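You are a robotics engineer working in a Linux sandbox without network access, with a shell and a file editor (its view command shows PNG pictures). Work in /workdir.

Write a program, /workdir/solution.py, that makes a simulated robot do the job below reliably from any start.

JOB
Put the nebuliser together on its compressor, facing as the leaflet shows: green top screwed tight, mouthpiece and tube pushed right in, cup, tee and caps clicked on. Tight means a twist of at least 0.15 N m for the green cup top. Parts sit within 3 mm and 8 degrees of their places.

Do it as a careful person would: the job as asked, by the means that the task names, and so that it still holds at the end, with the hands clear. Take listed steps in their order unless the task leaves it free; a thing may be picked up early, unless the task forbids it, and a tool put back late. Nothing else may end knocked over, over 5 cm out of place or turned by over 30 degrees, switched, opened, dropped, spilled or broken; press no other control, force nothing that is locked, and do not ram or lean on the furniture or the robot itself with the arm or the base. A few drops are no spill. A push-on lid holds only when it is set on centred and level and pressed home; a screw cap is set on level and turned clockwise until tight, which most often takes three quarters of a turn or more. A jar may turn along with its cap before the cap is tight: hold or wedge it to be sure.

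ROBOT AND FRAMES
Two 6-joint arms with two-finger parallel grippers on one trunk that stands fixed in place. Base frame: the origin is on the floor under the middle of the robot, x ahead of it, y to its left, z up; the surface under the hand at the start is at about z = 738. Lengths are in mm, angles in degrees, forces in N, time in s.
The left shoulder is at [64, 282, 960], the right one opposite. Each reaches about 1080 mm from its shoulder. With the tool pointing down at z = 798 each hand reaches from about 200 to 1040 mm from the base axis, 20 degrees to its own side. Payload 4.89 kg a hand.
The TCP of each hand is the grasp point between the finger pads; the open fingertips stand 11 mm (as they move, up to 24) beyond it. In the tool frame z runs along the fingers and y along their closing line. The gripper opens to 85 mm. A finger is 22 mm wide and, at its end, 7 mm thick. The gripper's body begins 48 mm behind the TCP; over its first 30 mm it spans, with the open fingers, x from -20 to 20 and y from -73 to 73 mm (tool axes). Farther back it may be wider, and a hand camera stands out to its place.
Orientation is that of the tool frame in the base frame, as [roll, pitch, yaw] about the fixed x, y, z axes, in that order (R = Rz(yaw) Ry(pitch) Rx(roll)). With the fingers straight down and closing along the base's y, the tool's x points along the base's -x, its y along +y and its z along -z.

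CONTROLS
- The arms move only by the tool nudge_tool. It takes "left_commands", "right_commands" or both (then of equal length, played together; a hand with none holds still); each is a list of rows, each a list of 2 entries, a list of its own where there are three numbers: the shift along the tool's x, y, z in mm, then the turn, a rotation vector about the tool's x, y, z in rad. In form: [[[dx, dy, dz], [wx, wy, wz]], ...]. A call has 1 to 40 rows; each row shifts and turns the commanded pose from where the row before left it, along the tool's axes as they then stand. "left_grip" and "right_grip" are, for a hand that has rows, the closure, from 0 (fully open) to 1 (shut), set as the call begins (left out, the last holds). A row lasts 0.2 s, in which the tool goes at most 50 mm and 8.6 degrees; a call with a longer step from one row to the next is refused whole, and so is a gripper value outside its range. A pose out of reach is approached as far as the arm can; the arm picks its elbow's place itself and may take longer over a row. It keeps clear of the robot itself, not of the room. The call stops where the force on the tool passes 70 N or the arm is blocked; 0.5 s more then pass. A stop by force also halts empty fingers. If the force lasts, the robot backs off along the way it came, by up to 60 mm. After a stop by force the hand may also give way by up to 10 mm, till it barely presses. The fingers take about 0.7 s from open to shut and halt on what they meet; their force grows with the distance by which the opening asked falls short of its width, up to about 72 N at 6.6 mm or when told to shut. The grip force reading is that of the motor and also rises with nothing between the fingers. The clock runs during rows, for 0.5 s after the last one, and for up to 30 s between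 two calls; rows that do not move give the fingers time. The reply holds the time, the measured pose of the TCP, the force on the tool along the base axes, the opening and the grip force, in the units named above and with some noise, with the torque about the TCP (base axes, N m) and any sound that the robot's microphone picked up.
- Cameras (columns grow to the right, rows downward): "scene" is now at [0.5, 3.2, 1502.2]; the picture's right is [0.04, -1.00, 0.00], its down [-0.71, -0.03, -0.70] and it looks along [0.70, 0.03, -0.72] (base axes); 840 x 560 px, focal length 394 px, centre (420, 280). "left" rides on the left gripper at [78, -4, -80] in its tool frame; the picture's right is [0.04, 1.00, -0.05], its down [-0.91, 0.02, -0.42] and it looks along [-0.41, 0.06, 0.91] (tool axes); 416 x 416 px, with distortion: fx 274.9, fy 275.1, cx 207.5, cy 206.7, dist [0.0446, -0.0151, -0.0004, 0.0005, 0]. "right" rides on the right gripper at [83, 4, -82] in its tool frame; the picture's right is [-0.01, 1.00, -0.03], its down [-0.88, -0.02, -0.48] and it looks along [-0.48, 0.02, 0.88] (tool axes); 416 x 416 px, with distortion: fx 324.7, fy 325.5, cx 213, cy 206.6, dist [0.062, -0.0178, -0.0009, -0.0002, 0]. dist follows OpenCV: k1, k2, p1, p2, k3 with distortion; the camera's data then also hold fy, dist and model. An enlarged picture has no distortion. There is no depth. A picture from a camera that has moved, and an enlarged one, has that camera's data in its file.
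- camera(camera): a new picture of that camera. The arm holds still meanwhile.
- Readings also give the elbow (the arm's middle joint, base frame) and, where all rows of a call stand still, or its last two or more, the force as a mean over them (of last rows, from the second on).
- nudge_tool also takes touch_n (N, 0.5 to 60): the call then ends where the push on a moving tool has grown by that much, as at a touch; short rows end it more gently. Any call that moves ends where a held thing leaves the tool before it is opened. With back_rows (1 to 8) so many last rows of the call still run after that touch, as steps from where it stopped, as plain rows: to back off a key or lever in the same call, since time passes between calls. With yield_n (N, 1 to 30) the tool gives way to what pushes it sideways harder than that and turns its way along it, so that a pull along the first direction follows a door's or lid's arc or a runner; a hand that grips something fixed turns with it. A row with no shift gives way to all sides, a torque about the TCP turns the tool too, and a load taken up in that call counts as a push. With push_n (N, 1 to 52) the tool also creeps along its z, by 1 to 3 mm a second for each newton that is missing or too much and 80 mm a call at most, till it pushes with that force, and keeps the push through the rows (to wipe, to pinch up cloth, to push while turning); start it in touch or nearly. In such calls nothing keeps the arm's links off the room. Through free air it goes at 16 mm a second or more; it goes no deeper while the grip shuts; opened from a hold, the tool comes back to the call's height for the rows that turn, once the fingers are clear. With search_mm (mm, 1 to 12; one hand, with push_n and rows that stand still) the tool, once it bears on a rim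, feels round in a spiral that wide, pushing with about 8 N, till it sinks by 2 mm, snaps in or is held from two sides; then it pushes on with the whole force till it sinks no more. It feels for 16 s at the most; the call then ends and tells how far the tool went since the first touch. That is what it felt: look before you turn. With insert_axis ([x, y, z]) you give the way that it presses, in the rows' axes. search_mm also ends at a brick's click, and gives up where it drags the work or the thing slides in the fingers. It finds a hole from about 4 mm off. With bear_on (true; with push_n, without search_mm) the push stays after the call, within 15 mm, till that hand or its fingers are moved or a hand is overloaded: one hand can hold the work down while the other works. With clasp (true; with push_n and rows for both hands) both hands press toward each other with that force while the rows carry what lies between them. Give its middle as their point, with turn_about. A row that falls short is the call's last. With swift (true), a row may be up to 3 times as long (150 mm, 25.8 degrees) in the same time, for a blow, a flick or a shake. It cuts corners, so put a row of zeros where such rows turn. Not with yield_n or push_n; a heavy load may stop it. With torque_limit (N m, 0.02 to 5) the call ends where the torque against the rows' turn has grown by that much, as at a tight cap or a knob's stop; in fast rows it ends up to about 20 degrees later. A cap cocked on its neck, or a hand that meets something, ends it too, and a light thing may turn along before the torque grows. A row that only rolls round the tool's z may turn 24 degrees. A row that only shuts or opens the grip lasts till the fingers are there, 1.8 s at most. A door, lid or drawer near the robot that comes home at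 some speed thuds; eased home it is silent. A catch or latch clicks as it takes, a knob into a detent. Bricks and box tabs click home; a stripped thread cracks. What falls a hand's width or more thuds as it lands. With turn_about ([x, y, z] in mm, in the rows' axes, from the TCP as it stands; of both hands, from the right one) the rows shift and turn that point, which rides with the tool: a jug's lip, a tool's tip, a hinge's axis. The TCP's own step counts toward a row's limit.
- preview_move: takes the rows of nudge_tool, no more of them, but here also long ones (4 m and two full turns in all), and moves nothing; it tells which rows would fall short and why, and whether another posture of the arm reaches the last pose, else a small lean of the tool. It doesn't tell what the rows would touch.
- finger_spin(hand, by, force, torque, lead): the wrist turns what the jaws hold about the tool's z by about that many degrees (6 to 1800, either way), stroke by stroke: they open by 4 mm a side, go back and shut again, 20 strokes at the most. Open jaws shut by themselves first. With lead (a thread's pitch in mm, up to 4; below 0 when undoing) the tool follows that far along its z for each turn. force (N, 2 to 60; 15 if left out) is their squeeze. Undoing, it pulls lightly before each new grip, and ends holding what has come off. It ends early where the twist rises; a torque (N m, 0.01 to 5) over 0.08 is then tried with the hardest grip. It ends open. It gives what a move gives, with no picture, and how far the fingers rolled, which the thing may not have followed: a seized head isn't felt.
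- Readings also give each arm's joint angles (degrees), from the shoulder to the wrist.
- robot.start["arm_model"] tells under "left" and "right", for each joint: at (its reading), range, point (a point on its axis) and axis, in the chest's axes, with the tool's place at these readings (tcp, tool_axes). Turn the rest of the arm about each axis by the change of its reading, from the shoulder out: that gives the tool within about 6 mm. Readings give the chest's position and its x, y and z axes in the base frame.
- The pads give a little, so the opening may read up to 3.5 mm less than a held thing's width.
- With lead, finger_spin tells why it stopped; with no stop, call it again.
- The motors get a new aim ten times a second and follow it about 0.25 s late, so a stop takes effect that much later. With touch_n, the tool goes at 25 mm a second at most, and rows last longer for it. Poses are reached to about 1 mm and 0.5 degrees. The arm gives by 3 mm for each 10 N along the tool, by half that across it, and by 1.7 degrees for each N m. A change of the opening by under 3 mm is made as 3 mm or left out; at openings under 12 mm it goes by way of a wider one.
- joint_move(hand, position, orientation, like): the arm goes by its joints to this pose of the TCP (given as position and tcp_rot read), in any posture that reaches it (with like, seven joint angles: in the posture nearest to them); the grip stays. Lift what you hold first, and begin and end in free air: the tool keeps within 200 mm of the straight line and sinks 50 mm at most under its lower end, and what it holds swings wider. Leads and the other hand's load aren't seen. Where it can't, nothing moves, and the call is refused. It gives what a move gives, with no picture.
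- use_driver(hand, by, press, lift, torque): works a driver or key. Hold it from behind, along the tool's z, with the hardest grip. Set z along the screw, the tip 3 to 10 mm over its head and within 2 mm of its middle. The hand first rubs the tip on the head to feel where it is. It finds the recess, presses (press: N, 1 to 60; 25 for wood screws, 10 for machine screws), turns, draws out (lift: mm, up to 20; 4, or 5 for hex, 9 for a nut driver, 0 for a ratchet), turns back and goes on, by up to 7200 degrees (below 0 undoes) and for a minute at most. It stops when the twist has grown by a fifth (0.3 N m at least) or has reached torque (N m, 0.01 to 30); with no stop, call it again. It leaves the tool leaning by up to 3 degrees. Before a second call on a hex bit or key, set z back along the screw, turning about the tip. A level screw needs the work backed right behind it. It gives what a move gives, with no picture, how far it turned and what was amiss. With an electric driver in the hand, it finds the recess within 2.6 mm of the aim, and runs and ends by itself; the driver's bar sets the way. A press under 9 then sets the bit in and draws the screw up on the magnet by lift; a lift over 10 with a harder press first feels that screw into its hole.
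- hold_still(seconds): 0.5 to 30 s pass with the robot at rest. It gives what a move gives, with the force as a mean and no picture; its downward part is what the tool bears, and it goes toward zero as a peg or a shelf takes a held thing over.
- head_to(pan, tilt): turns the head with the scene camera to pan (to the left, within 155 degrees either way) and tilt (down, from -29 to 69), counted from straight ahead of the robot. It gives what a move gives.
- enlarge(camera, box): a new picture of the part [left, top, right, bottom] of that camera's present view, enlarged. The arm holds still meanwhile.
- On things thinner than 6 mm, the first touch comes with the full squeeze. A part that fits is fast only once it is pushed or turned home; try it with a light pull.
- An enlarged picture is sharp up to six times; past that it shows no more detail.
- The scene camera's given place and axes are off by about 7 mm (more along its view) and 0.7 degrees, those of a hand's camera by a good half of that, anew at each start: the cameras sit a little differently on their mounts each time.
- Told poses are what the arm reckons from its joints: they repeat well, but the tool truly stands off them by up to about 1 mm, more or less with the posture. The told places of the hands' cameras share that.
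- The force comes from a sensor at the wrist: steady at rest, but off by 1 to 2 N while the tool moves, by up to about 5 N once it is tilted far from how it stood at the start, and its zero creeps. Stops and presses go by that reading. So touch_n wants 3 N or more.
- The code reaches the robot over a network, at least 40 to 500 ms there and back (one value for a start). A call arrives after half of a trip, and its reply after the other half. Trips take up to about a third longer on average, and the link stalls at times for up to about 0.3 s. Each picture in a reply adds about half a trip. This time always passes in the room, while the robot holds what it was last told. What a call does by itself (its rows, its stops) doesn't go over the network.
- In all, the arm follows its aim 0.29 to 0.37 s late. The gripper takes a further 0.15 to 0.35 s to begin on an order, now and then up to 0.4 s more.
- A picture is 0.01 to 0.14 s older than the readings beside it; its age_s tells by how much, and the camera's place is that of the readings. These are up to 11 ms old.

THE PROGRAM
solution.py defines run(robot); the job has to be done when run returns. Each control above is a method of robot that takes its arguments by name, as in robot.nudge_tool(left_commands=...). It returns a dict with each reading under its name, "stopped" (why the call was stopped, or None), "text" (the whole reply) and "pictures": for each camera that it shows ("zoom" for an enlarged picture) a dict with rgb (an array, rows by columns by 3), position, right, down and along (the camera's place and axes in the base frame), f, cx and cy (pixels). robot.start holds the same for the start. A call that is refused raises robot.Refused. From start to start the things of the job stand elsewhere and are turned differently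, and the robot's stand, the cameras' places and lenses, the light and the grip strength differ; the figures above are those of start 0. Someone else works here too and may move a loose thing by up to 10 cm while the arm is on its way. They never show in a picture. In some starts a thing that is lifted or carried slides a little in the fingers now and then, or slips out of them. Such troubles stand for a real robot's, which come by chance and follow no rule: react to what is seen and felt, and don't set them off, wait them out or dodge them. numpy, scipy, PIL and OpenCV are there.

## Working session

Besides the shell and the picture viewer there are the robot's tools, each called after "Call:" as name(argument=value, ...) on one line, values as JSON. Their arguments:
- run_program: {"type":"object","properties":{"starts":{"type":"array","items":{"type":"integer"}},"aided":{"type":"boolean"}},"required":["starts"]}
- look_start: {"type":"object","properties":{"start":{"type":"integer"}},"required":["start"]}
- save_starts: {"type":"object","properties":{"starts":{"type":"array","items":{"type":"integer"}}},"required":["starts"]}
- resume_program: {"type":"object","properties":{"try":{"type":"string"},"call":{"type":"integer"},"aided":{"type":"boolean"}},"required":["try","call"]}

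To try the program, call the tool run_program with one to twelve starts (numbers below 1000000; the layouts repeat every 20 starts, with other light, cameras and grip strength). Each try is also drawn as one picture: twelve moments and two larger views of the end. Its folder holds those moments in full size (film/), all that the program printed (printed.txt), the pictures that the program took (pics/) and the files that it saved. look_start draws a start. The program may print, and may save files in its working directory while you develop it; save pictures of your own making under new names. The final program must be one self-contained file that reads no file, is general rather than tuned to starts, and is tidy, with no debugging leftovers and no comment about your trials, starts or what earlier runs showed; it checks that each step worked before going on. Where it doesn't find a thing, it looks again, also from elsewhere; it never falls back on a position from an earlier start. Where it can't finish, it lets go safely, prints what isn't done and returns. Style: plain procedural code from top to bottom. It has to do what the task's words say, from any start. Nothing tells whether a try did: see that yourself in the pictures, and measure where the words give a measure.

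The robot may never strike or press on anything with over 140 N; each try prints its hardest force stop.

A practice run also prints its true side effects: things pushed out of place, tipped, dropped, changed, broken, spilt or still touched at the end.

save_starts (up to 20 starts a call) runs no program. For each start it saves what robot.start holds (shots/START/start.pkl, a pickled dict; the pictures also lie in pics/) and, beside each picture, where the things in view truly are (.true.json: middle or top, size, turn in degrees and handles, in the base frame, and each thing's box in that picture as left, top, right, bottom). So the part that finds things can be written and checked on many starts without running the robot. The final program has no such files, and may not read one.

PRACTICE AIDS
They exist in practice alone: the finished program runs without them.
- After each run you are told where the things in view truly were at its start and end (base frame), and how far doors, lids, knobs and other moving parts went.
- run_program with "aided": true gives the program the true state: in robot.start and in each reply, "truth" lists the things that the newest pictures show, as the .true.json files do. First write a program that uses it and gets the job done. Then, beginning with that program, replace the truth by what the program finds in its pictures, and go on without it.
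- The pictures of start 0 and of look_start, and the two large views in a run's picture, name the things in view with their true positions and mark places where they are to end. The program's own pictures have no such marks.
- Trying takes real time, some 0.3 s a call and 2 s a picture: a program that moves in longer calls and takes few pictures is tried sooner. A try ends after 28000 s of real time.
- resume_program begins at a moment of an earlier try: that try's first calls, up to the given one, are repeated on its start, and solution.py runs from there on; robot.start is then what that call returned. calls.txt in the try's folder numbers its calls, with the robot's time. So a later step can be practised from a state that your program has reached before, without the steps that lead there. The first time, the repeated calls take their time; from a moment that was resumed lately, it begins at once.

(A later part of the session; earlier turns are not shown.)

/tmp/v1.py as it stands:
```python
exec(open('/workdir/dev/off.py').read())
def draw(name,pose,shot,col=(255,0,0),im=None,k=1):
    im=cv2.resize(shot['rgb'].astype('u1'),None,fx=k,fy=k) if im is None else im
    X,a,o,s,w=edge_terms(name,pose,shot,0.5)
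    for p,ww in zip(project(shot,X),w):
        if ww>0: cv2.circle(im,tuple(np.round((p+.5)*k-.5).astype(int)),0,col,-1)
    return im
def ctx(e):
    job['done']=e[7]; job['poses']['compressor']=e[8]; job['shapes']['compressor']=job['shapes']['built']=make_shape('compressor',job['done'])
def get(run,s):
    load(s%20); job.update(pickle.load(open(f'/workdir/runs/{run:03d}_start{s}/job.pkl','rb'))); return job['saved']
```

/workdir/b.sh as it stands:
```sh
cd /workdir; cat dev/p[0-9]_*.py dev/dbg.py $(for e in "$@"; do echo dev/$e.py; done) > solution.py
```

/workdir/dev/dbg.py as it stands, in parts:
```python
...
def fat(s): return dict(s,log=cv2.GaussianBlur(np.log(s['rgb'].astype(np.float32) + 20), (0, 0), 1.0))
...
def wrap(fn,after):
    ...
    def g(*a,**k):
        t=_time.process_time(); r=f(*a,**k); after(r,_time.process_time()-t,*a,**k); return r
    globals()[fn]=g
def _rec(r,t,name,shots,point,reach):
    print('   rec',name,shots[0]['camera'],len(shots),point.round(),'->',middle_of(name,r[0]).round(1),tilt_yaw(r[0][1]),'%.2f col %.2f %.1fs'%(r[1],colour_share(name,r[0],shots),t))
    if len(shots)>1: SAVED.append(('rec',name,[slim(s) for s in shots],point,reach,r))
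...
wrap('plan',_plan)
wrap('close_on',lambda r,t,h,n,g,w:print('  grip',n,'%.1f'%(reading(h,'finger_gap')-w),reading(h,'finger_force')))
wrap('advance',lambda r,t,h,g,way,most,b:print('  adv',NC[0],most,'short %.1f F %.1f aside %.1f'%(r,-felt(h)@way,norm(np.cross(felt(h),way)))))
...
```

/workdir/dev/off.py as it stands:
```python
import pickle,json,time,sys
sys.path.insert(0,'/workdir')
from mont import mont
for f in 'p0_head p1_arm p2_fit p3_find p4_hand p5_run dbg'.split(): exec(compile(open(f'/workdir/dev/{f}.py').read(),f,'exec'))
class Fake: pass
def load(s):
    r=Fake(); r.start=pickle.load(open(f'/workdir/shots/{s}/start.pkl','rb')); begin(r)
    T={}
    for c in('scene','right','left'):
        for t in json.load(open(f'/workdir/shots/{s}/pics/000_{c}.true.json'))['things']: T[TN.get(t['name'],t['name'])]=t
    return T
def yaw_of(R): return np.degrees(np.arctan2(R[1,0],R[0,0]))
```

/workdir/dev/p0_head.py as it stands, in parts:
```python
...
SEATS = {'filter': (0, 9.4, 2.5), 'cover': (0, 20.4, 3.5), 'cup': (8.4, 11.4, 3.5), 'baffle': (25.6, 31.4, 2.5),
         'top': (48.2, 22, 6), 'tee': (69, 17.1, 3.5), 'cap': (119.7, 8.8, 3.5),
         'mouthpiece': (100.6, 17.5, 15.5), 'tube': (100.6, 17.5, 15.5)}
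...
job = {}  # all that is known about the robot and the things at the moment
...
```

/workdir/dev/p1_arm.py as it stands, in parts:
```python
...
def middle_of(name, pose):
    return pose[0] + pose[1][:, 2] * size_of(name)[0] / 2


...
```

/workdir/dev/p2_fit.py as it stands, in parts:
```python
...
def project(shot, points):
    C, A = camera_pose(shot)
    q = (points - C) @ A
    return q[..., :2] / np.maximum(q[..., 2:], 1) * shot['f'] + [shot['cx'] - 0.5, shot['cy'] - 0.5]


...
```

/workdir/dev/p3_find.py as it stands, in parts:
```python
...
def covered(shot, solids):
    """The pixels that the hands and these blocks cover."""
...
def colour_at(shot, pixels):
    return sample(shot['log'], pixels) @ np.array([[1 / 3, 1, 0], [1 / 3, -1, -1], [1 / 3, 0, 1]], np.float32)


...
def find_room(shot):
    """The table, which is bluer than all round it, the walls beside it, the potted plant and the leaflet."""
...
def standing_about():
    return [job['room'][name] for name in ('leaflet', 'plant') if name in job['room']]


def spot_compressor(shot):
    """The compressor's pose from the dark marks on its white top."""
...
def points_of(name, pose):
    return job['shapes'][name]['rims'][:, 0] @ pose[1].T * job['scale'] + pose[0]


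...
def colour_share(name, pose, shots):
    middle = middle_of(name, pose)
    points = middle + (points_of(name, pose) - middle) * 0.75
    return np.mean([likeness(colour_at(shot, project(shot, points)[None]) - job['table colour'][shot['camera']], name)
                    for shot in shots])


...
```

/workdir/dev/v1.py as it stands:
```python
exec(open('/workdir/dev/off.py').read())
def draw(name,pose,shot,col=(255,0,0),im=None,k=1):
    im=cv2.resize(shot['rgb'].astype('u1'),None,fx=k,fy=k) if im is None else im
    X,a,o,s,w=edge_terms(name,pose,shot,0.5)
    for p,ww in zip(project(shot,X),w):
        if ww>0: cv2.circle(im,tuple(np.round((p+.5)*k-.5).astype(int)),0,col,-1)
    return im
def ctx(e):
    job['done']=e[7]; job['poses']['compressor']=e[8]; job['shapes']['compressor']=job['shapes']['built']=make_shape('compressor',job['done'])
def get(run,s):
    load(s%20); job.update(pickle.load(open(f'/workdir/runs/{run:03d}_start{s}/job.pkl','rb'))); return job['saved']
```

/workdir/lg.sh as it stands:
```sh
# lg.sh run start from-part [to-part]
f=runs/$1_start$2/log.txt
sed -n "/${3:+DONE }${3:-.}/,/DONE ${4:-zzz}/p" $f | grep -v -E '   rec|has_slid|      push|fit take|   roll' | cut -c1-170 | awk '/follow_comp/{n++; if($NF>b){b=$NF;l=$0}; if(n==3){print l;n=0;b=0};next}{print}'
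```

```bash
cd /workdir && python - <<'E'
s=open('dev/dbg.py').read()
s=s.replace("t=_time.process_time(); r=f(*a,**k); after(r,_time.process_time()-t,*a,**k); return r","""t=_time.process_time(); r=f(*a,**k)
        try: after(r,_time.process_time()-t,*a,**k)
        except Exception as e: print('DBG',fn,repr(e))
        return r""").replace("lambda r,t,h,n,g,w:print('  grip'","lambda r,t,h,n,g,w,*a:print('  grip'")
open('dev/dbg.py','w').write(s)
E
grep -E 'rec mouthpiece (left|right)|find_rack' runs/022_start119/log.txt | cut -c1-170 | head -8; sed -n '/DONE cap/,$p' runs/022_start119/log.txt | cut -c1-170| head -14; echo; sed -n '/DONE top/,/did not/p' runs/022_start117/log.txt | cut -c1-170; echo; sh lg.sh 022 113 | grep -E 'follow|DONE|cal|brace|seen'; echo;  sh lg.sh 022 116 baffle | grep -E 'follow|DONE|cal|brace'
cat > /tmp/v2.py <<'E'
exec(open('/workdir/dev/v1.py').read())
ims=[]
S=get(22,119)
for e in S:
    if e[0]=='rec' and e[1]=='mouthpiece':
        ims+=[draw('mouthpiece',e[5][0],fat(s)) for s in e[2]]
    if e[0]=='fit' and e[2]=='mouthpiece':
        ims+=[draw('mouthpiece',e[4][0],fat(s)) for s in e[5]]
ims=ims[:6]; ims+=[ims[0]*0]*(-len(ims)%3)
cv2.imwrite('/tmp/o.png',np.vstack([np.hstack(ims[i:i+3]) for i in range(0,len(ims),3)])[...,::-1])
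E
python /tmp/v2.py
```

```text
   fit find_rack rack d [-14.    4.6   0. ] [ 0.  -0.  -0.4] 0.37 
   fit find_rack rack d [-14.2   4.5   0. ] [-0.  -0.  -0.4] 0.63 
   fit find_rack rack d [-21.    0.6  -0. ] [-0.   0.  -0.8] 0.16 
   rec mouthpiece right 2 [ 640. -258.  734.] -> [ 631.3 -253.8  750.3] (83, 151) 0.56 col 0.81 0.8s
   rec mouthpiece right 2 [ 640. -257.  734.] -> [ 632.8 -255.2  748.6] (87, 137) 0.57 col 0.86 0.6s
DONE cap 736 1138.2 
  plan 737 mouthpiece seat right lean 25>8 tip [ 0.  -3.8 41. ] room 6.7
   fit take mouthpiece d [ 0.4 -2.2 -1. ] [-0.   1.7 -3.7] 0.36 
mouthpiece: the mouthpiece is not where it was
   rec tube scene 1 [793. -68. 735.] -> [804.9 -68.8 748. ] (90, 116) 0.78 col 0.73 0.5s
   rec mouthpiece scene 1 [ 638. -264.  734.] -> [ 640.  -257.5  751.4] (78, 153) 0.68 col 0.85 0.3s
   rec mouthpiece scene 1 [1116. -226.  734.] -> [1101.8 -215.8  751.4] (78, -9) 0.59 col 0.41 0.3s
   rec mouthpiece scene 1 [ 962. -208.  734.] -> [ 962.3 -194.7  751.4] (78, -12) 0.51 col 0.58 0.3s
   rec mouthpiece scene 1 [1046. -226.  734.] -> [1068.7 -207.4  747.3] (90, 174) 0.50 col 0.25 0.3s
   rec mouthpiece scene 1 [1160. -248.  734.] -> [1140.1 -221.5  751.4] (78, -9) 0.51 col 0.50 0.3s
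   rec mouthpiece scene 1 [ 674. -230.  734.] -> [ 640.2 -256.9  751.4] (78, 151) 0.64 col 0.84 0.4s
   rec mouthpiece right 2 [ 640. -257.  734.] -> [ 632.8 -255.2  748.6] (87, 137) 0.57 col 0.86 0.6s
  plan mouthpiece True none 0.2s
  plan mouthpiece False none 0.0s

DONE top 554 900.3 
OFF left 11 [5.9  3.8  3.67] [ 0.2 -0.1 -1. ] [2.2, -18.9, 0.0, 101.2, 82.4, 90.2, 1.2] 
  plan tee True none 0.0s
  plan 556 tee transfer left lean 52>49 tip [ 0.  -5.4 24.1] room 8.0
   fit take tee d [ 0.1 -0.2  0.2] [ 0.1 -0.  -0. ] 0.82 
  grip tee 0.1 55.7
   fit take tee d [-0.  -0.1  0.2] [-0.2 -0.6 -0.3] 0.83 
   fit has_slid tee d [-0.4  0.3  0.3] [ 0.3 -0.5  0.3] 0.79 
   fit has_slid tee d [-0.3  0.4  0.1] [ 0.2 -0.3  0.1] 0.82 
   fit has_slid tee d [-0.5  0.3  0.3] [ 0.  -0.4  0. ] 0.82 
  adv 578 2.5 short 0.9 F 4.8 aside 0.1
   rec tee left 2 [540. 180. 749.] -> [538.9 181.6 777.9] (0, 65) 0.77 col 0.61 0.9s
  plan 588 tee seat left lean 0>0 tip [ 0.  -0.  23.8] room 8.0
   fit take tee d [ 0.3 -0.  -0. ] [-0. -0.  0.] 0.78 
  grip tee -0.4 56.3
   fit take tee d [-0.3  0.1  0. ] [-0. -0. -0.] 0.79 
   fit has_slid tee d [ 0.5  0.  -0.1] [-0.   0.5 -0.6] 0.42 
   fit has_slid tee d [2.1 0.1 0.1] [-0.3  0.1  1.2] 0.57 
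   fit has_slid tee d [1.8 0.1 0.8] [-0.3 -0.   0.2] 0.59 
   fit follow_compressor compressor d [ 0.3 -0.2 -0. ] [ 0.  -0.  -0.1] 0.76 
   fit follow_compressor compressor d [ 0.3 -0.2 -0. ] [ 0.  -0.  -0.1] 0.76 
   fit follow_compressor compressor d [ 0.3 -0.2 -0. ] [ 0.  -0.  -0.1] 0.76 
  adv 625 7 short 5.5 F 8.1 aside 4.1
  adv 628 14 short 5.4 F 15.4 aside 3.2
   ! 632 the left tool went since the first touch: [0.5, 0.2, 0.0]
  adv 635 14 short 5.2 F 16.5 aside 0.1
tee: the tee did not slide onto its seat

filter: the compressor is not seen
cal 0.71 0.8s 0.9834 [710.29  85.17 816.78] [ 1.73  2.94  0.48 -0.14  0.02  0.16] [ 0.46 -1.55  0.42  0.09 -0.4  -0.3 ]
   fit follow_compressor compressor d [-0.1 -0.1  0. ] [ 0. -0. -0.] 0.76 
   fit follow_compressor compressor d [-0.1 -0.   0. ] [ 0.  -0.   0.1] 0.76 
DONE filter 164 278.6 
   fit follow_compressor compressor d [ 0.2  0.1 -0. ] [0. 0. 0.] 0.76 
   fit follow_compressor compressor d [-0.  0.  0.] [-0. -0. -0.] 0.76 
DONE cover 237 374.9 
   fit follow_compressor compressor d [ 0.2 -0.1  0. ] [-0.  0. -0.] 0.73 
   fit follow_compressor compressor d [-0.4  0.4 -0. ] [-0.  0.  0.] 0.72 
DONE cup 339 510.0 
   fit follow_compressor compressor d [ 0.3 -0.3 -0. ] [-0.   0.  -0.1] 0.72 
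   fit follow_compressor compressor d [-0.3  0.1 -0. ] [-0.  -0.   0.1] 0.74 
DONE baffle 400 586.8 
   fit follow_compressor compressor d [-0.4 -0.2  0. ] [-0. -0. -0.] 0.70 
   fit follow_compressor compressor d [0.3 0.2 0. ] [-0.  -0.   0.1] 0.72 
DONE top 486 750.9 
   fit follow_compressor compressor d [ 0.3  0.1 -0. ] [-0.   0.  -0.1] 0.74 
   fit follow_compressor compressor d [0.  0.2 0. ] [ 0.  0. -0.] 0.73 
DONE tee 621 935.6 
   fit follow_compressor compressor d [-0.2 -0.1 -0. ] [ 0.   0.  -0.1] 0.67 
   fit follow_compressor compressor d [ 0.1 -0.2  0. ] [0.  0.  0.1] 0.73 
DONE cap 687 1026.7 
   fit follow_compressor compressor d [-0.2 -0.1 -0. ] [-0.  -0.   0.1] 0.72 
  brace right [-0.5  -0.3  -0.82] [0.3 0.  0.9]
   fit follow_compressor compressor d [-0.5  1.8  0. ] [ 0.   0.  -0.8] 0.74 
DONE mouthpiece 783 1159.9 
   fit follow_compressor compressor d [-0.2 -0.3 -0. ] [-0.   0.  -0.2] 0.75 
  brace left [ 0.5   0.3  -0.81] [0.4 0.4 0. ]
   fit follow_compressor compressor d [-0.9  5.5  0. ] [-0.   0.  -0.4] 0.62 
DONE tube 875 1288.0 
   fit follow_compressor compressor d [-0.5  0.4  0. ] [ 0.  -0.  -0.4] 0.54 

DONE baffle 409 643.7 
   fit follow_compressor compressor d [ 0.5 -0.3  0. ] [ 0. -0. -0.] 0.70 
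   fit follow_compressor compressor d [-0.1  1.8  0. ] [ 0.  -0.  -4.4] 0.69 
DONE top 487 794.2 
   fit follow_compressor compressor d [-0.3  0.1  0. ] [ 0. -0. -0.] 0.69 
   fit follow_compressor compressor d [ 0.4 -0.3  0. ] [0.  0.  0.1] 0.68 
DONE tee 558 897.7 
   fit follow_compressor compressor d [-0.   0.5  0. ] [-0.   0.  -0.1] 0.71 
   fit follow_compressor compressor d [-0.1  0.2  0. ] [-0.  0.  0.] 0.68 
DONE cap 622 989.4 
   fit follow_compressor compressor d [-0.5 -0.1  0. ] [-0.   0.   0.1] 0.73 
  brace right [-0.71  0.45 -0.54] [-0.1  0.2  0.5]
   fit follow_compressor compressor d [-1.3 -1.5  0. ] [ 0.  -0.  -2.2] 0.64 
DONE mouthpiece 757 1204.8 
   fit follow_compressor compressor d [-0.1  0.1  0. ] [ 0.  0. -0.] 0.64 
  brace left [ 0.87 -0.   -0.5 ] [-0.1 -0.3  0.2]
   fit follow_compressor compressor d [ 2.  -0.5 -0. ] [-0.   0.  -0.4] 0.59 
DONE tube 847 1337.0 
   fit follow_compressor compressor d [-0.1  0.  -0. ] [-0. -0.  0.] 0.58 
```

View /tmp/o.png

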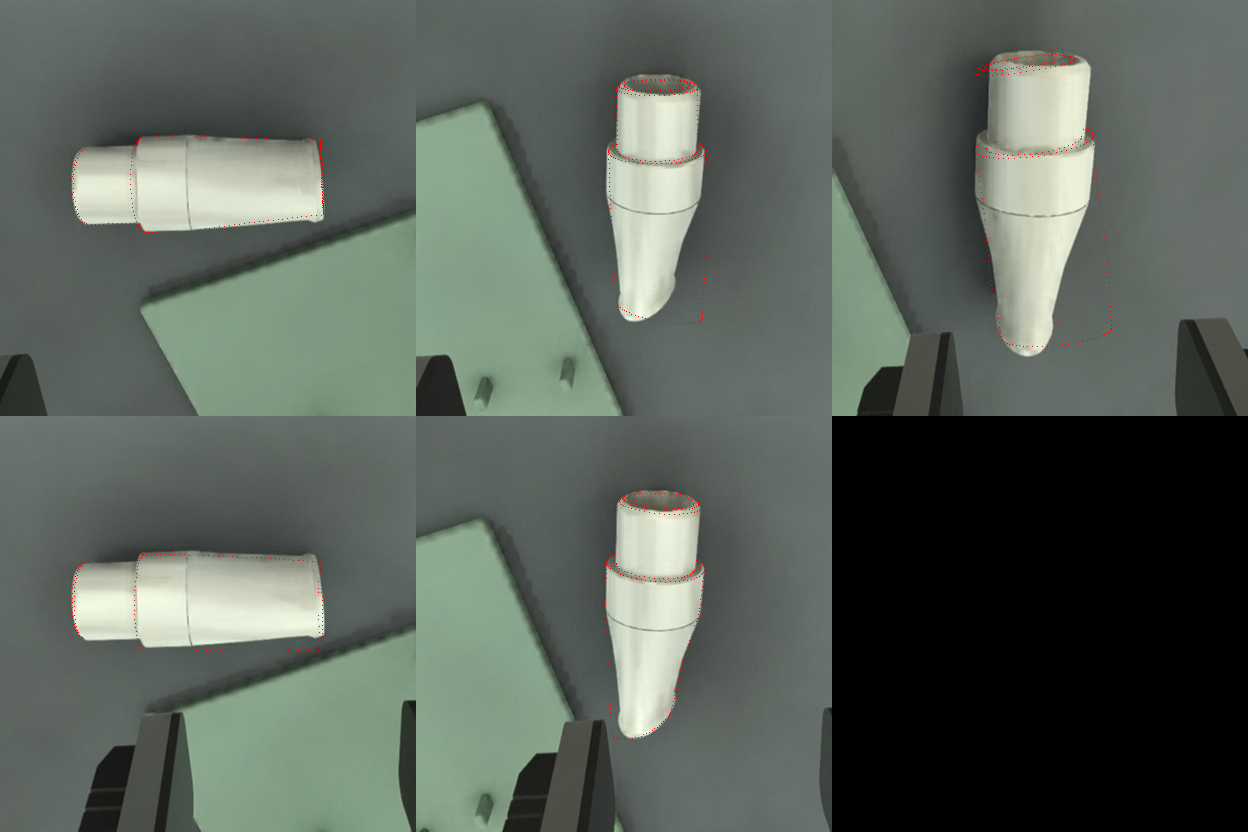

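```bash
cd /workdir && sed -n '/DONE mouthpiece/,/DONE tube/p' runs/022_start113/log.txt | grep -E 'push|adv|grip' | cut -c1-130 | awk 'NR<4||NR%2==0'; ls runs/022_start113/pics | head -24 | tr '\n' ' '; cat runs/022_start113/pics/$(ls runs/022_start113/pics | grep json | sed -n 9p) | head -c 600; head -24 runs/022_start113/calls.txt | cut -c1-110
```

```text
  grip tube 0.0 37.0
  grip tee -0.6 21.9
      push [  0.8   0.1 -21.3] [-0. -0.  0.] brace [0. 0. 0.] [ 0.  0. -1.]
      push [  0.3   0.3 -18.8] [ 1. -0. -0.] brace [0. 0. 0.] [ 0.  0. -1.]
      push [  0.2   0.4 -17. ] [-0. -1. -0.] brace [-0.1  0.1 -0.1] [ 0.  0. -1.]
      push [ -0.    0.4 -14.7] [ 1. -0.  3.] brace [-0.1  0.1 -0.2] [-0. -0. -2.]
  adv 828 7 short 14.5 F 11.0 aside 1.3
      push [  0.8  -0.2 -12.1] [-3.  1. 19.] brace [-0.5  0.2 -2.4] [ -5.   1. -14.]
      push [ 0.5  0.1 -9.8] [-3.  0. 20.] brace [-0.2  0.3 -2.1] [ -5.   1. -18.]
      push [ 0.1 -0.2 -8.1] [-2.  1. 26.] brace [ 0.2  0.5 -1.3] [ -6.   1. -22.]
  adv 842 28 short 7.6 F 28.0 aside 3.0
      push [ 0.1 -0.2 -3.9] [-2.  2. 31.] brace [ 0.2  0.  -0.1] [ -6.   1. -22.]
      push [0.3 0.3 0.8] [-2.  2. 31.] brace [ 0.1 -0.1 -0. ] [ -6.   1. -22.]
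      push [ 1.  -0.7  5.7] [-2.  2. 31.] brace [-0.   0.4  0. ] [ -6.   1. -21.]
      push [ 1.3 -0.3  5.1] [ 1. -2. 17.] brace [-0.3  0.1  0.8] [ -7.   1. -16.]
      push [ 1.2 -0.2  4.8] [ 1. -2.  6.] brace [-0.2  0.1  1.2] [ -8.   2. -11.]
      push [ 0.7 -0.6  4.6] [ 2. -1.  1.] brace [0.1 0.1 1.6] [-9.  2. -6.]
000_left.json 000_left.png 000_right.json 000_right.png 000_scene.json 000_scene.png 005_scene.json 005_scene.png 006_zoom.json 006_zoom.png 007_zoom.json 007_zoom.png 008_zoom.json 008_zoom.png 009_zoom.json 009_zoom.png 010_zoom.json 010_zoom.png 011_zoom.json 011_zoom.png 012_scene.json 012_scene.png 013_zoom.json 013_zoom.png {"position": [-1.9, 0.2, 1498.7], "right": [0.0013, -1.0, 0.0], "down": [-0.7442, -0.001, -0.668], "along": [0.668, 0.0009, -0.7442], "f": 1737.9, "cx": 420.0, "cy": -100.0, "age_s": 0.022}1 1.4 s head_to
2 3.8 s nudge_tool
3 5.9 s nudge_tool
4 6.1 s camera
5 6.4 s enlarge
6 6.7 s enlarge
7 7.0 s enlarge
8 7.4 s enlarge
9 7.7 s enlarge
10 8.0 s enlarge
11 13.8 s camera
12 14.2 s enlarge
13 14.4 s enlarge
14 14.8 s enlarge
15 15.1 s enlarge
16 15.4 s enlarge
17 15.7 s enlarge
18 24.1 s nudge_tool
19 25.1 s nudge_tool
20 25.4 s enlarge
21 28.9 s nudge_tool
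22 29.2 s enlarge
23 32.1 s nudge_tool
24 33.2 s nudge_tool
```

```bash
cd /workdir && cat > /tmp/s1.py <<'E'
import re,glob
for f in sorted(glob.glob('runs/02[02]*/log.txt')):
    o=[]; F=[]; n=None
    for l in open(f):
        if l.startswith('  grip'):
            w=l.split()
            if w[1] in('mouthpiece','tube'): n=w[1][0]+' g%s'%w[3]; F=[]
            elif n: n+=' b%s'%w[3]
        if l.startswith('      push'):
            v=[float(x) for x in re.findall(r'-?\d+\.?\d*',l)]; F.append((v[2],v[5],v[11]))
        if l.startswith('DONE') and F:
            mid=[x[1] for x in F if -9<x[0]<-3]
            o.append('%s fric %d max %d end %.1f br %d'%(n,max(mid or [0]),max(x[1] for x in F),max(x[0] for x in F),-min(x[2] for x in F))); F=[]; n=None
    print(f[5:17],' | '.join(o))
E
python /tmp/s1.py; cat > /tmp/v3.py <<'E'
exec(open('/workdir/dev/v1.py').read())
import glob,re
_pp=place_pattern
def place_pattern(*a):
    r=_pp(*a); M.append(round(float(r[1]),2)); return r
ims=[]
for f in sorted(glob.glob('runs/02[02]*/job.pkl')):
    run,s=map(int,re.findall(r'\d+',f)); S=get(run,s); sc=fat(S[0][1]); old=dict(job); load(s%20); M=[]
    find_room(sc)
    try: P,R=spot_compressor(sc); r=P.round(),round(yaw_of(R))
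    except Setback: r='none'
    e=[e for e in S if e[0]=='fit'][0]; Q,B=e[8]
    pts=Q+np.array([[[x,y,0] for x in range(30,70,5) for y in range(-30,20,5)]])@B.T
    c=np.median(colour_at(sc,project(sc,pts))[0],0)-job['table colour']['scene']
    print(s,M,r,Q.round(),round(yaw_of(B)),'top',c.round(3).tolist(),'table',job['table colour']['scene'],'sc %.2f'%old['scale'])
    if s==113: cv2.imwrite('/tmp/o.png',cv2.resize(sc['rgb'],None,fx=.5,fy=.5)[...,::-1])
E
python /tmp/v3.py | sed -E 's/([0-9]\.[0-9]{3})[0-9]+/\1/g'
```

```text
020_start101 m g56.1 b45.6 fric 16 max 29 end 0.9 br 26 | t g54.8 b45.2 fric 26 max 30 end 0.7 br 34
020_start102 m g33.5 b21.0 fric 6 max 30 end 3.2 br 20 | t g33.1 b20.4 fric 6 max 30 end 3.2 br 27
020_start103 m g37.0 b31.4 fric 3 max 30 end 2.3 br 31 | t g38.1 b28.8 fric 8 max 28 end 2.6 br 26
020_start104 m g36.5 b28.7 fric 2 max 31 end 2.1 br 18 | t g35.2 b29.3 fric 21 max 28 end 0.2 br 16
020_start105 m g44.6 b25.9 fric 10 max 31 end 1.1 br 20 | t g35.3 b27.2 fric 7 max 29 end 3.1 br 19
020_start106 m g66.7 b50.3 fric 4 max 29 end 2.8 br 20 | t g50.8 b49.2 fric 6 max 30 end 1.7 br 20
020_start107 m g53.1 b43.6 fric 10 max 32 end 2.2 br 22 | t g50.4 b36.2 fric 9 max 30 end 1.9 br 24
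020_start110 
020_start111 
020_start118 m g28.7 b24.5 fric 9 max 28 end 1.4 br 16 | t g29.7 b25.1 fric 17 max 31 end 0.9 br 17
022_start112 m g65.2 b48.1 fric 9 max 28 end 3.0 br 23 | t g50.5 b48.1 fric 8 max 33 end 2.6 br 30
022_start113 m g36.8 b24.9 fric 8 max 28 end 1.0 br 16 | t g37.0 b21.9 fric 31 max 31 end 5.7 br 23
022_start114 m g52.4 b45.0 fric 19 max 30 end 1.5 br 17 | t g54.6 b45.8 fric 8 max 30 end 1.7 br 19
022_start115 m g52.6 b39.8 fric 5 max 32 end 2.7 br 26 | t g41.2 b39.2 fric 11 max 32 end 2.4 br 25
022_start116 m g54.2 b38.3 fric 7 max 32 end 2.7 br 25 | t g46.8 b45.9 fric 16 max 29 end 1.4 br 28
022_start117 m g58.0 b47.1 fric 18 max 29 end 0.5 br 16 | t g56.8 b45.7 fric 10 max 31 end 2.0 br 17
022_start119 
022_start120 m g44.4 b35.4 fric 15 max 29 end 1.3 br 19 | t g43.8 b42.5 fric 6 max 29 end 1.8 br 17
022_start122 m g46.1 b39.8 fric 13 max 31 end 1.3 br 24 | t g46.8 b29.2 fric 21 max 29 end 1.0 br 26
022_start130 m g53.3 b45.1 fric 7 max 28 end 0.4 br 12 | t g53.8 b44.9 fric 5 max 29 end 1.5 br 15
022_start131 m g83.2 b51.0 fric 8 max 28 end 0.9 br 16 | t g83.1 b52.5 fric 6 max 30 end 1.8 br 24
022_start138 m g33.8 b27.4 fric 5 max 28 end 2.0 br 23 | t g33.9 b27.9 fric 20 max 31 end 1.5 br 27
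101 [0.29, 0.84, 0.86, 0.82] (array([636.,  14., 808.]), -96) [635.  11. 819.] -98 top [0.597, 0.043, -0.052] table [ 4.67 -0.04  0.08] sc 0.98
102 [0.72, 0.87, 0.81, 0.67] (array([688., -20., 808.]), 141) [670. -20. 818.] 143 top [0.799, 0.046, -0.064] table [ 4.69 -0.02  0.03] sc 1.08
103 [0.55, 0.9, 0.95, 0.7] (array([730.,  26., 808.]), 105) [721.  30. 819.] 107 top [0.684, 0.063, -0.032] table [ 4.7  -0.05 -0.01] sc 1.06
104 [0.66, 0.89, 0.94, 0.8] (array([724.,  10., 808.]), -171) [745.  13. 801.] -170 top [0.694, 0.050, -0.050] table [ 4.73 -0.01  0.02] sc 0.98
105 [0.5, 0.71, 0.93, 0.79] (array([714.,  28., 808.]), -96) [684.  23. 816.] -95 top [0.444, 0.052, -0.065] table [ 4.71 -0.03  0.  ] sc 0.98
106 [0.68, 0.09, 0.91, 0.68] (array([ 764., -168.,  808.]), 81) [ 773. -169.  816.] 84 top [0.653, 0.064, -0.061] table [ 4.66 -0.01 -0.02] sc 0.96
107 [0.49, 0.12, 0.96, 0.7] (array([658., -94., 808.]), -75) [ 626. -100.  821.] -75 top [0.689, 0.059, -0.027] table [ 4.68 -0.03  0.08] sc 1.06
110 [0.67, 0.85, 0.91, 0.75] (array([668., -66., 808.]), -3) [582. -61. 812.] -3 top [0.717, 0.046, -0.057] table [ 4.69 -0.09  0.01] sc 1.06
111 [0.59, 0.85, 0.89, 0.83] (array([580.,  12., 808.]), -6) [577.  12. 814.] -7 top [0.572, 0.057, -0.061] table [ 4.67 -0.06  0.03] sc 0.97
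118 [0.59, 0.85, 0.78, 0.78] (array([790., -48., 808.]), 177) [803. -63. 811.] 177 top [0.542, 0.078, -0.056] table [ 4.71 -0.07  0.04] sc 1.04
112 [0.54, 0.86, 0.89, 0.7] (array([702., -40., 808.]), -90) [689. -28. 816.] -90 top [0.569, 0.057, -0.046] table [ 4.68 -0.03 -0.02] sc 1.05
113 [0.64, 0.48, 0.89, 0.22] none [710.  85. 817.] -106 top [0.709, -0.019, -0.006] table [ 4.7   0.02 -0.01] sc 0.98
114 [0.41, 0.81, 0.88, 0.77] (array([598.,  64., 808.]), -81) [606.  64. 815.] -80 top [0.629, 0.048, -0.075] table [ 4.66 -0.06 -0.07] sc 1.04
115 [0.23, 0.88, 0.94, 0.8] (array([658., -10., 808.]), -174) [640. -12. 814.] -173 top [0.713, 0.004, -0.050] table [ 4.66  0.   -0.  ] sc 0.96
116 [0.39, 0.09, 0.9, 0.8] (array([ 660., -128.,  808.]), -9) [ 642. -129.  809.] -8 top [0.564, 0.059, -0.054] table [ 4.66  0.01 -0.07] sc 0.97
117 [0.56, 0.93, 0.97, 0.68] (array([708., -18., 808.]), 123) [702. -12. 819.] 124 top [0.686, 0.050, -0.035] table [ 4.69 -0.06  0.01] sc 1.01
119 [0.69, 0.85, 0.94, 0.81] (array([618.,  74., 808.]), -96) [639.  74. 805.] -98 top [0.578, 0.041, -0.048] table [ 4.7  -0.05 -0.03] sc 1.01
120 [0.6, 0.86, 0.96, 0.73] (array([708.,  16., 808.]), -105) [739.  19. 805.] -109 top [0.745, 0.054, -0.043] table [ 4.72 -0.02 -0.02] sc 0.95
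122 [0.48, 0.89, 0.82, 0.69] (array([674., -16., 808.]), 141) [598. -10. 819.] 144 top [0.592, 0.048, -0.048] table [ 4.67 -0.02 -0.04] sc 1.08
130 [0.52, 0.7, 0.92, 0.72] (array([672., -82., 808.]), -3) [654. -80. 812.] -4 top [0.615, 0.082, -0.028] table [ 4.69 -0.06 -0.08] sc 1.06
131 [0.69, 0.82, 0.96, 0.79] (array([584.,  10., 808.]), -6) [576.  12. 814.] -7 top [0.712, 0.048, -0.052] table [ 4.66  0.01 -0.01] sc 0.96
138 [0.62, 0.86, 0.82, 0.75] (array([802., -68., 808.]), 177) [747.  -1. 811.] 176 top [-0.136, -0.004, -0.006] table [ 4.72 -0.    0.06] sc 1.04
```

View /tmp/o.png

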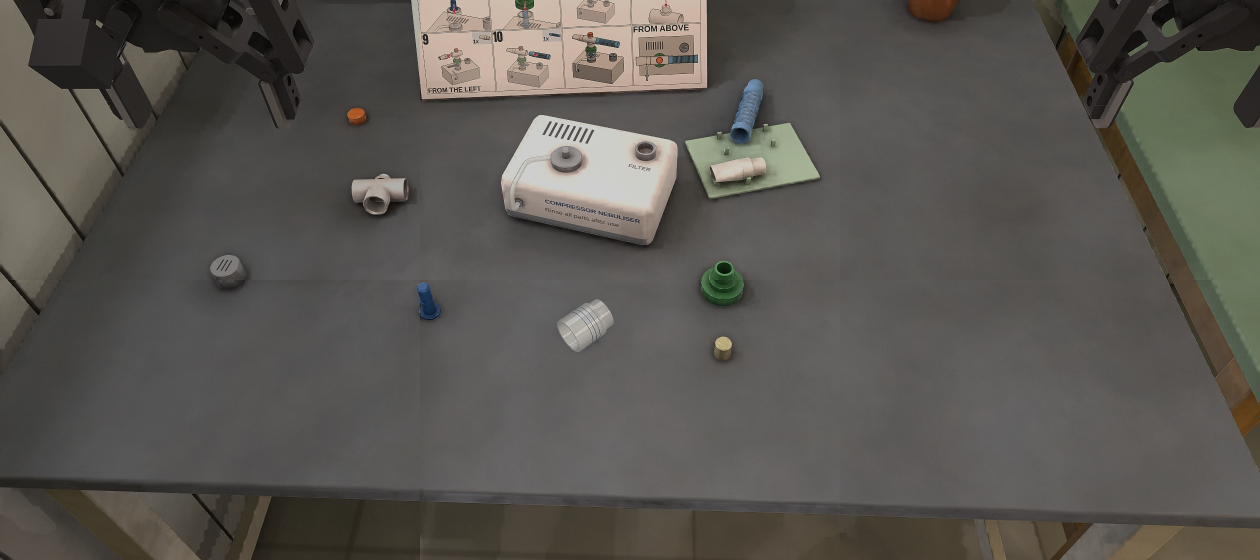

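```bash
cd /workdir
cat > /tmp/v4.py <<'E'
exec(open('/workdir/dev/v1.py').read())
import glob,re
ims=[]; C={n:[] for n in SEATS}; L={n:[] for n in SEATS}; SH={n:[] for n in SEATS}
for f in sorted(glob.glob('runs/02[02]*/job.pkl')):
    run,s=map(int,re.findall(r'\d+',f)); S=get(run,s); sc=fat(S[0][1]); seen=set()
    for e in S:
        if e[0]=='rec' and e[1] not in seen and e[5][1]>.5:
            n=e[1]; seen.add(n); pose=e[5][0]; m=middle_of(n,pose); pts=m+(points_of(n,pose)-m)*.75; SH[n].append(e[5][1])
            for sh in (sc,fat(e[2][0])):
                C[n].append(np.median(colour_at(sh,project(sh,pts)[None])[0],0)-job['table colour'][sh['camera']])
            L[n].append((colour_share(n,pose,[sc]),colour_share(n,pose,[fat(x) for x in e[2]])))
    if s in (106,107,116,101,115,113):
        im=sc['rgb'].copy(); P,R,h,_=job['table top']
        cv2.polylines(im,[project(sc,P+np.array([[-1,-1,0],[1,-1,0],[1,1,0],[-1,1,0]])*h@R.T).astype(np.int32)],True,(255,0,0),3)
        im[covered(sc,standing_about())>0]//=2
        ims.append(cv2.resize(im,None,fx=.25,fy=.25,interpolation=cv2.INTER_AREA))
np.set_printoptions(precision=3)
for n in SEATS:
    c=np.array(C[n]); print(n,np.median(c,0),1.48*np.median(abs(c-np.median(c,0)),0),'low like',np.sort(L[n],0)[:3].T.round(2).tolist(),'share',np.sort(SH[n])[:3].round(2))
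cv2.imwrite('/tmp/o.png',np.vstack([np.hstack(ims[i:i+2]) for i in range(0,6,2)])[...,::-1])
E
python /tmp/v4.py
```

```text
filter [ 0.043  0.06  -0.248] [0.325 0.023 0.046] low like [[0.04, 0.08, 0.13], [0.42, 0.45, 0.46]] share [0.72 0.74 0.75]
cover [0.104 0.01  0.   ] [0.26  0.01  0.009] low like [[0.18, 0.32, 0.33], [0.51, 0.57, 0.6]] share [0.74 0.75 0.76]
cup [ 0.404 -0.023 -0.017] [0.117 0.013 0.014] low like [[0.33, 0.38, 0.39], [0.36, 0.4, 0.58]] share [0.71 0.72 0.72]
baffle [-0.453 -0.323  0.358] [0.121 0.049 0.067] low like [[0.39, 0.48, 0.49], [0.5, 0.5, 0.54]] share [0.77 0.78 0.78]
top [-0.464 -0.433 -0.338] [0.105 0.068 0.07 ] low like [[0.37, 0.41, 0.51], [0.44, 0.46, 0.46]] share [0.66 0.68 0.69]
tee [ 0.446  0.053 -0.055] [0.171 0.01  0.012] low like [[0.27, 0.27, 0.32], [0.37, 0.41, 0.41]] share [0.74 0.75 0.77]
cap [-0.03   0.464 -0.468] [0.259 0.064 0.077] low like [[0.08, 0.11, 0.18], [0.41, 0.53, 0.53]] share [0.74 0.76 0.77]
mouthpiece [ 0.539  0.049 -0.057] [0.136 0.011 0.015] low like [[0.31, 0.33, 0.37], [0.52, 0.57, 0.62]] share [0.56 0.75 0.77]
tube [ 0.021 -0.215  0.182] [0.107 0.048 0.042] low like [[0.04, 0.19, 0.26], [0.41, 0.46, 0.46]] share [0.68 0.7  0.71]
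```

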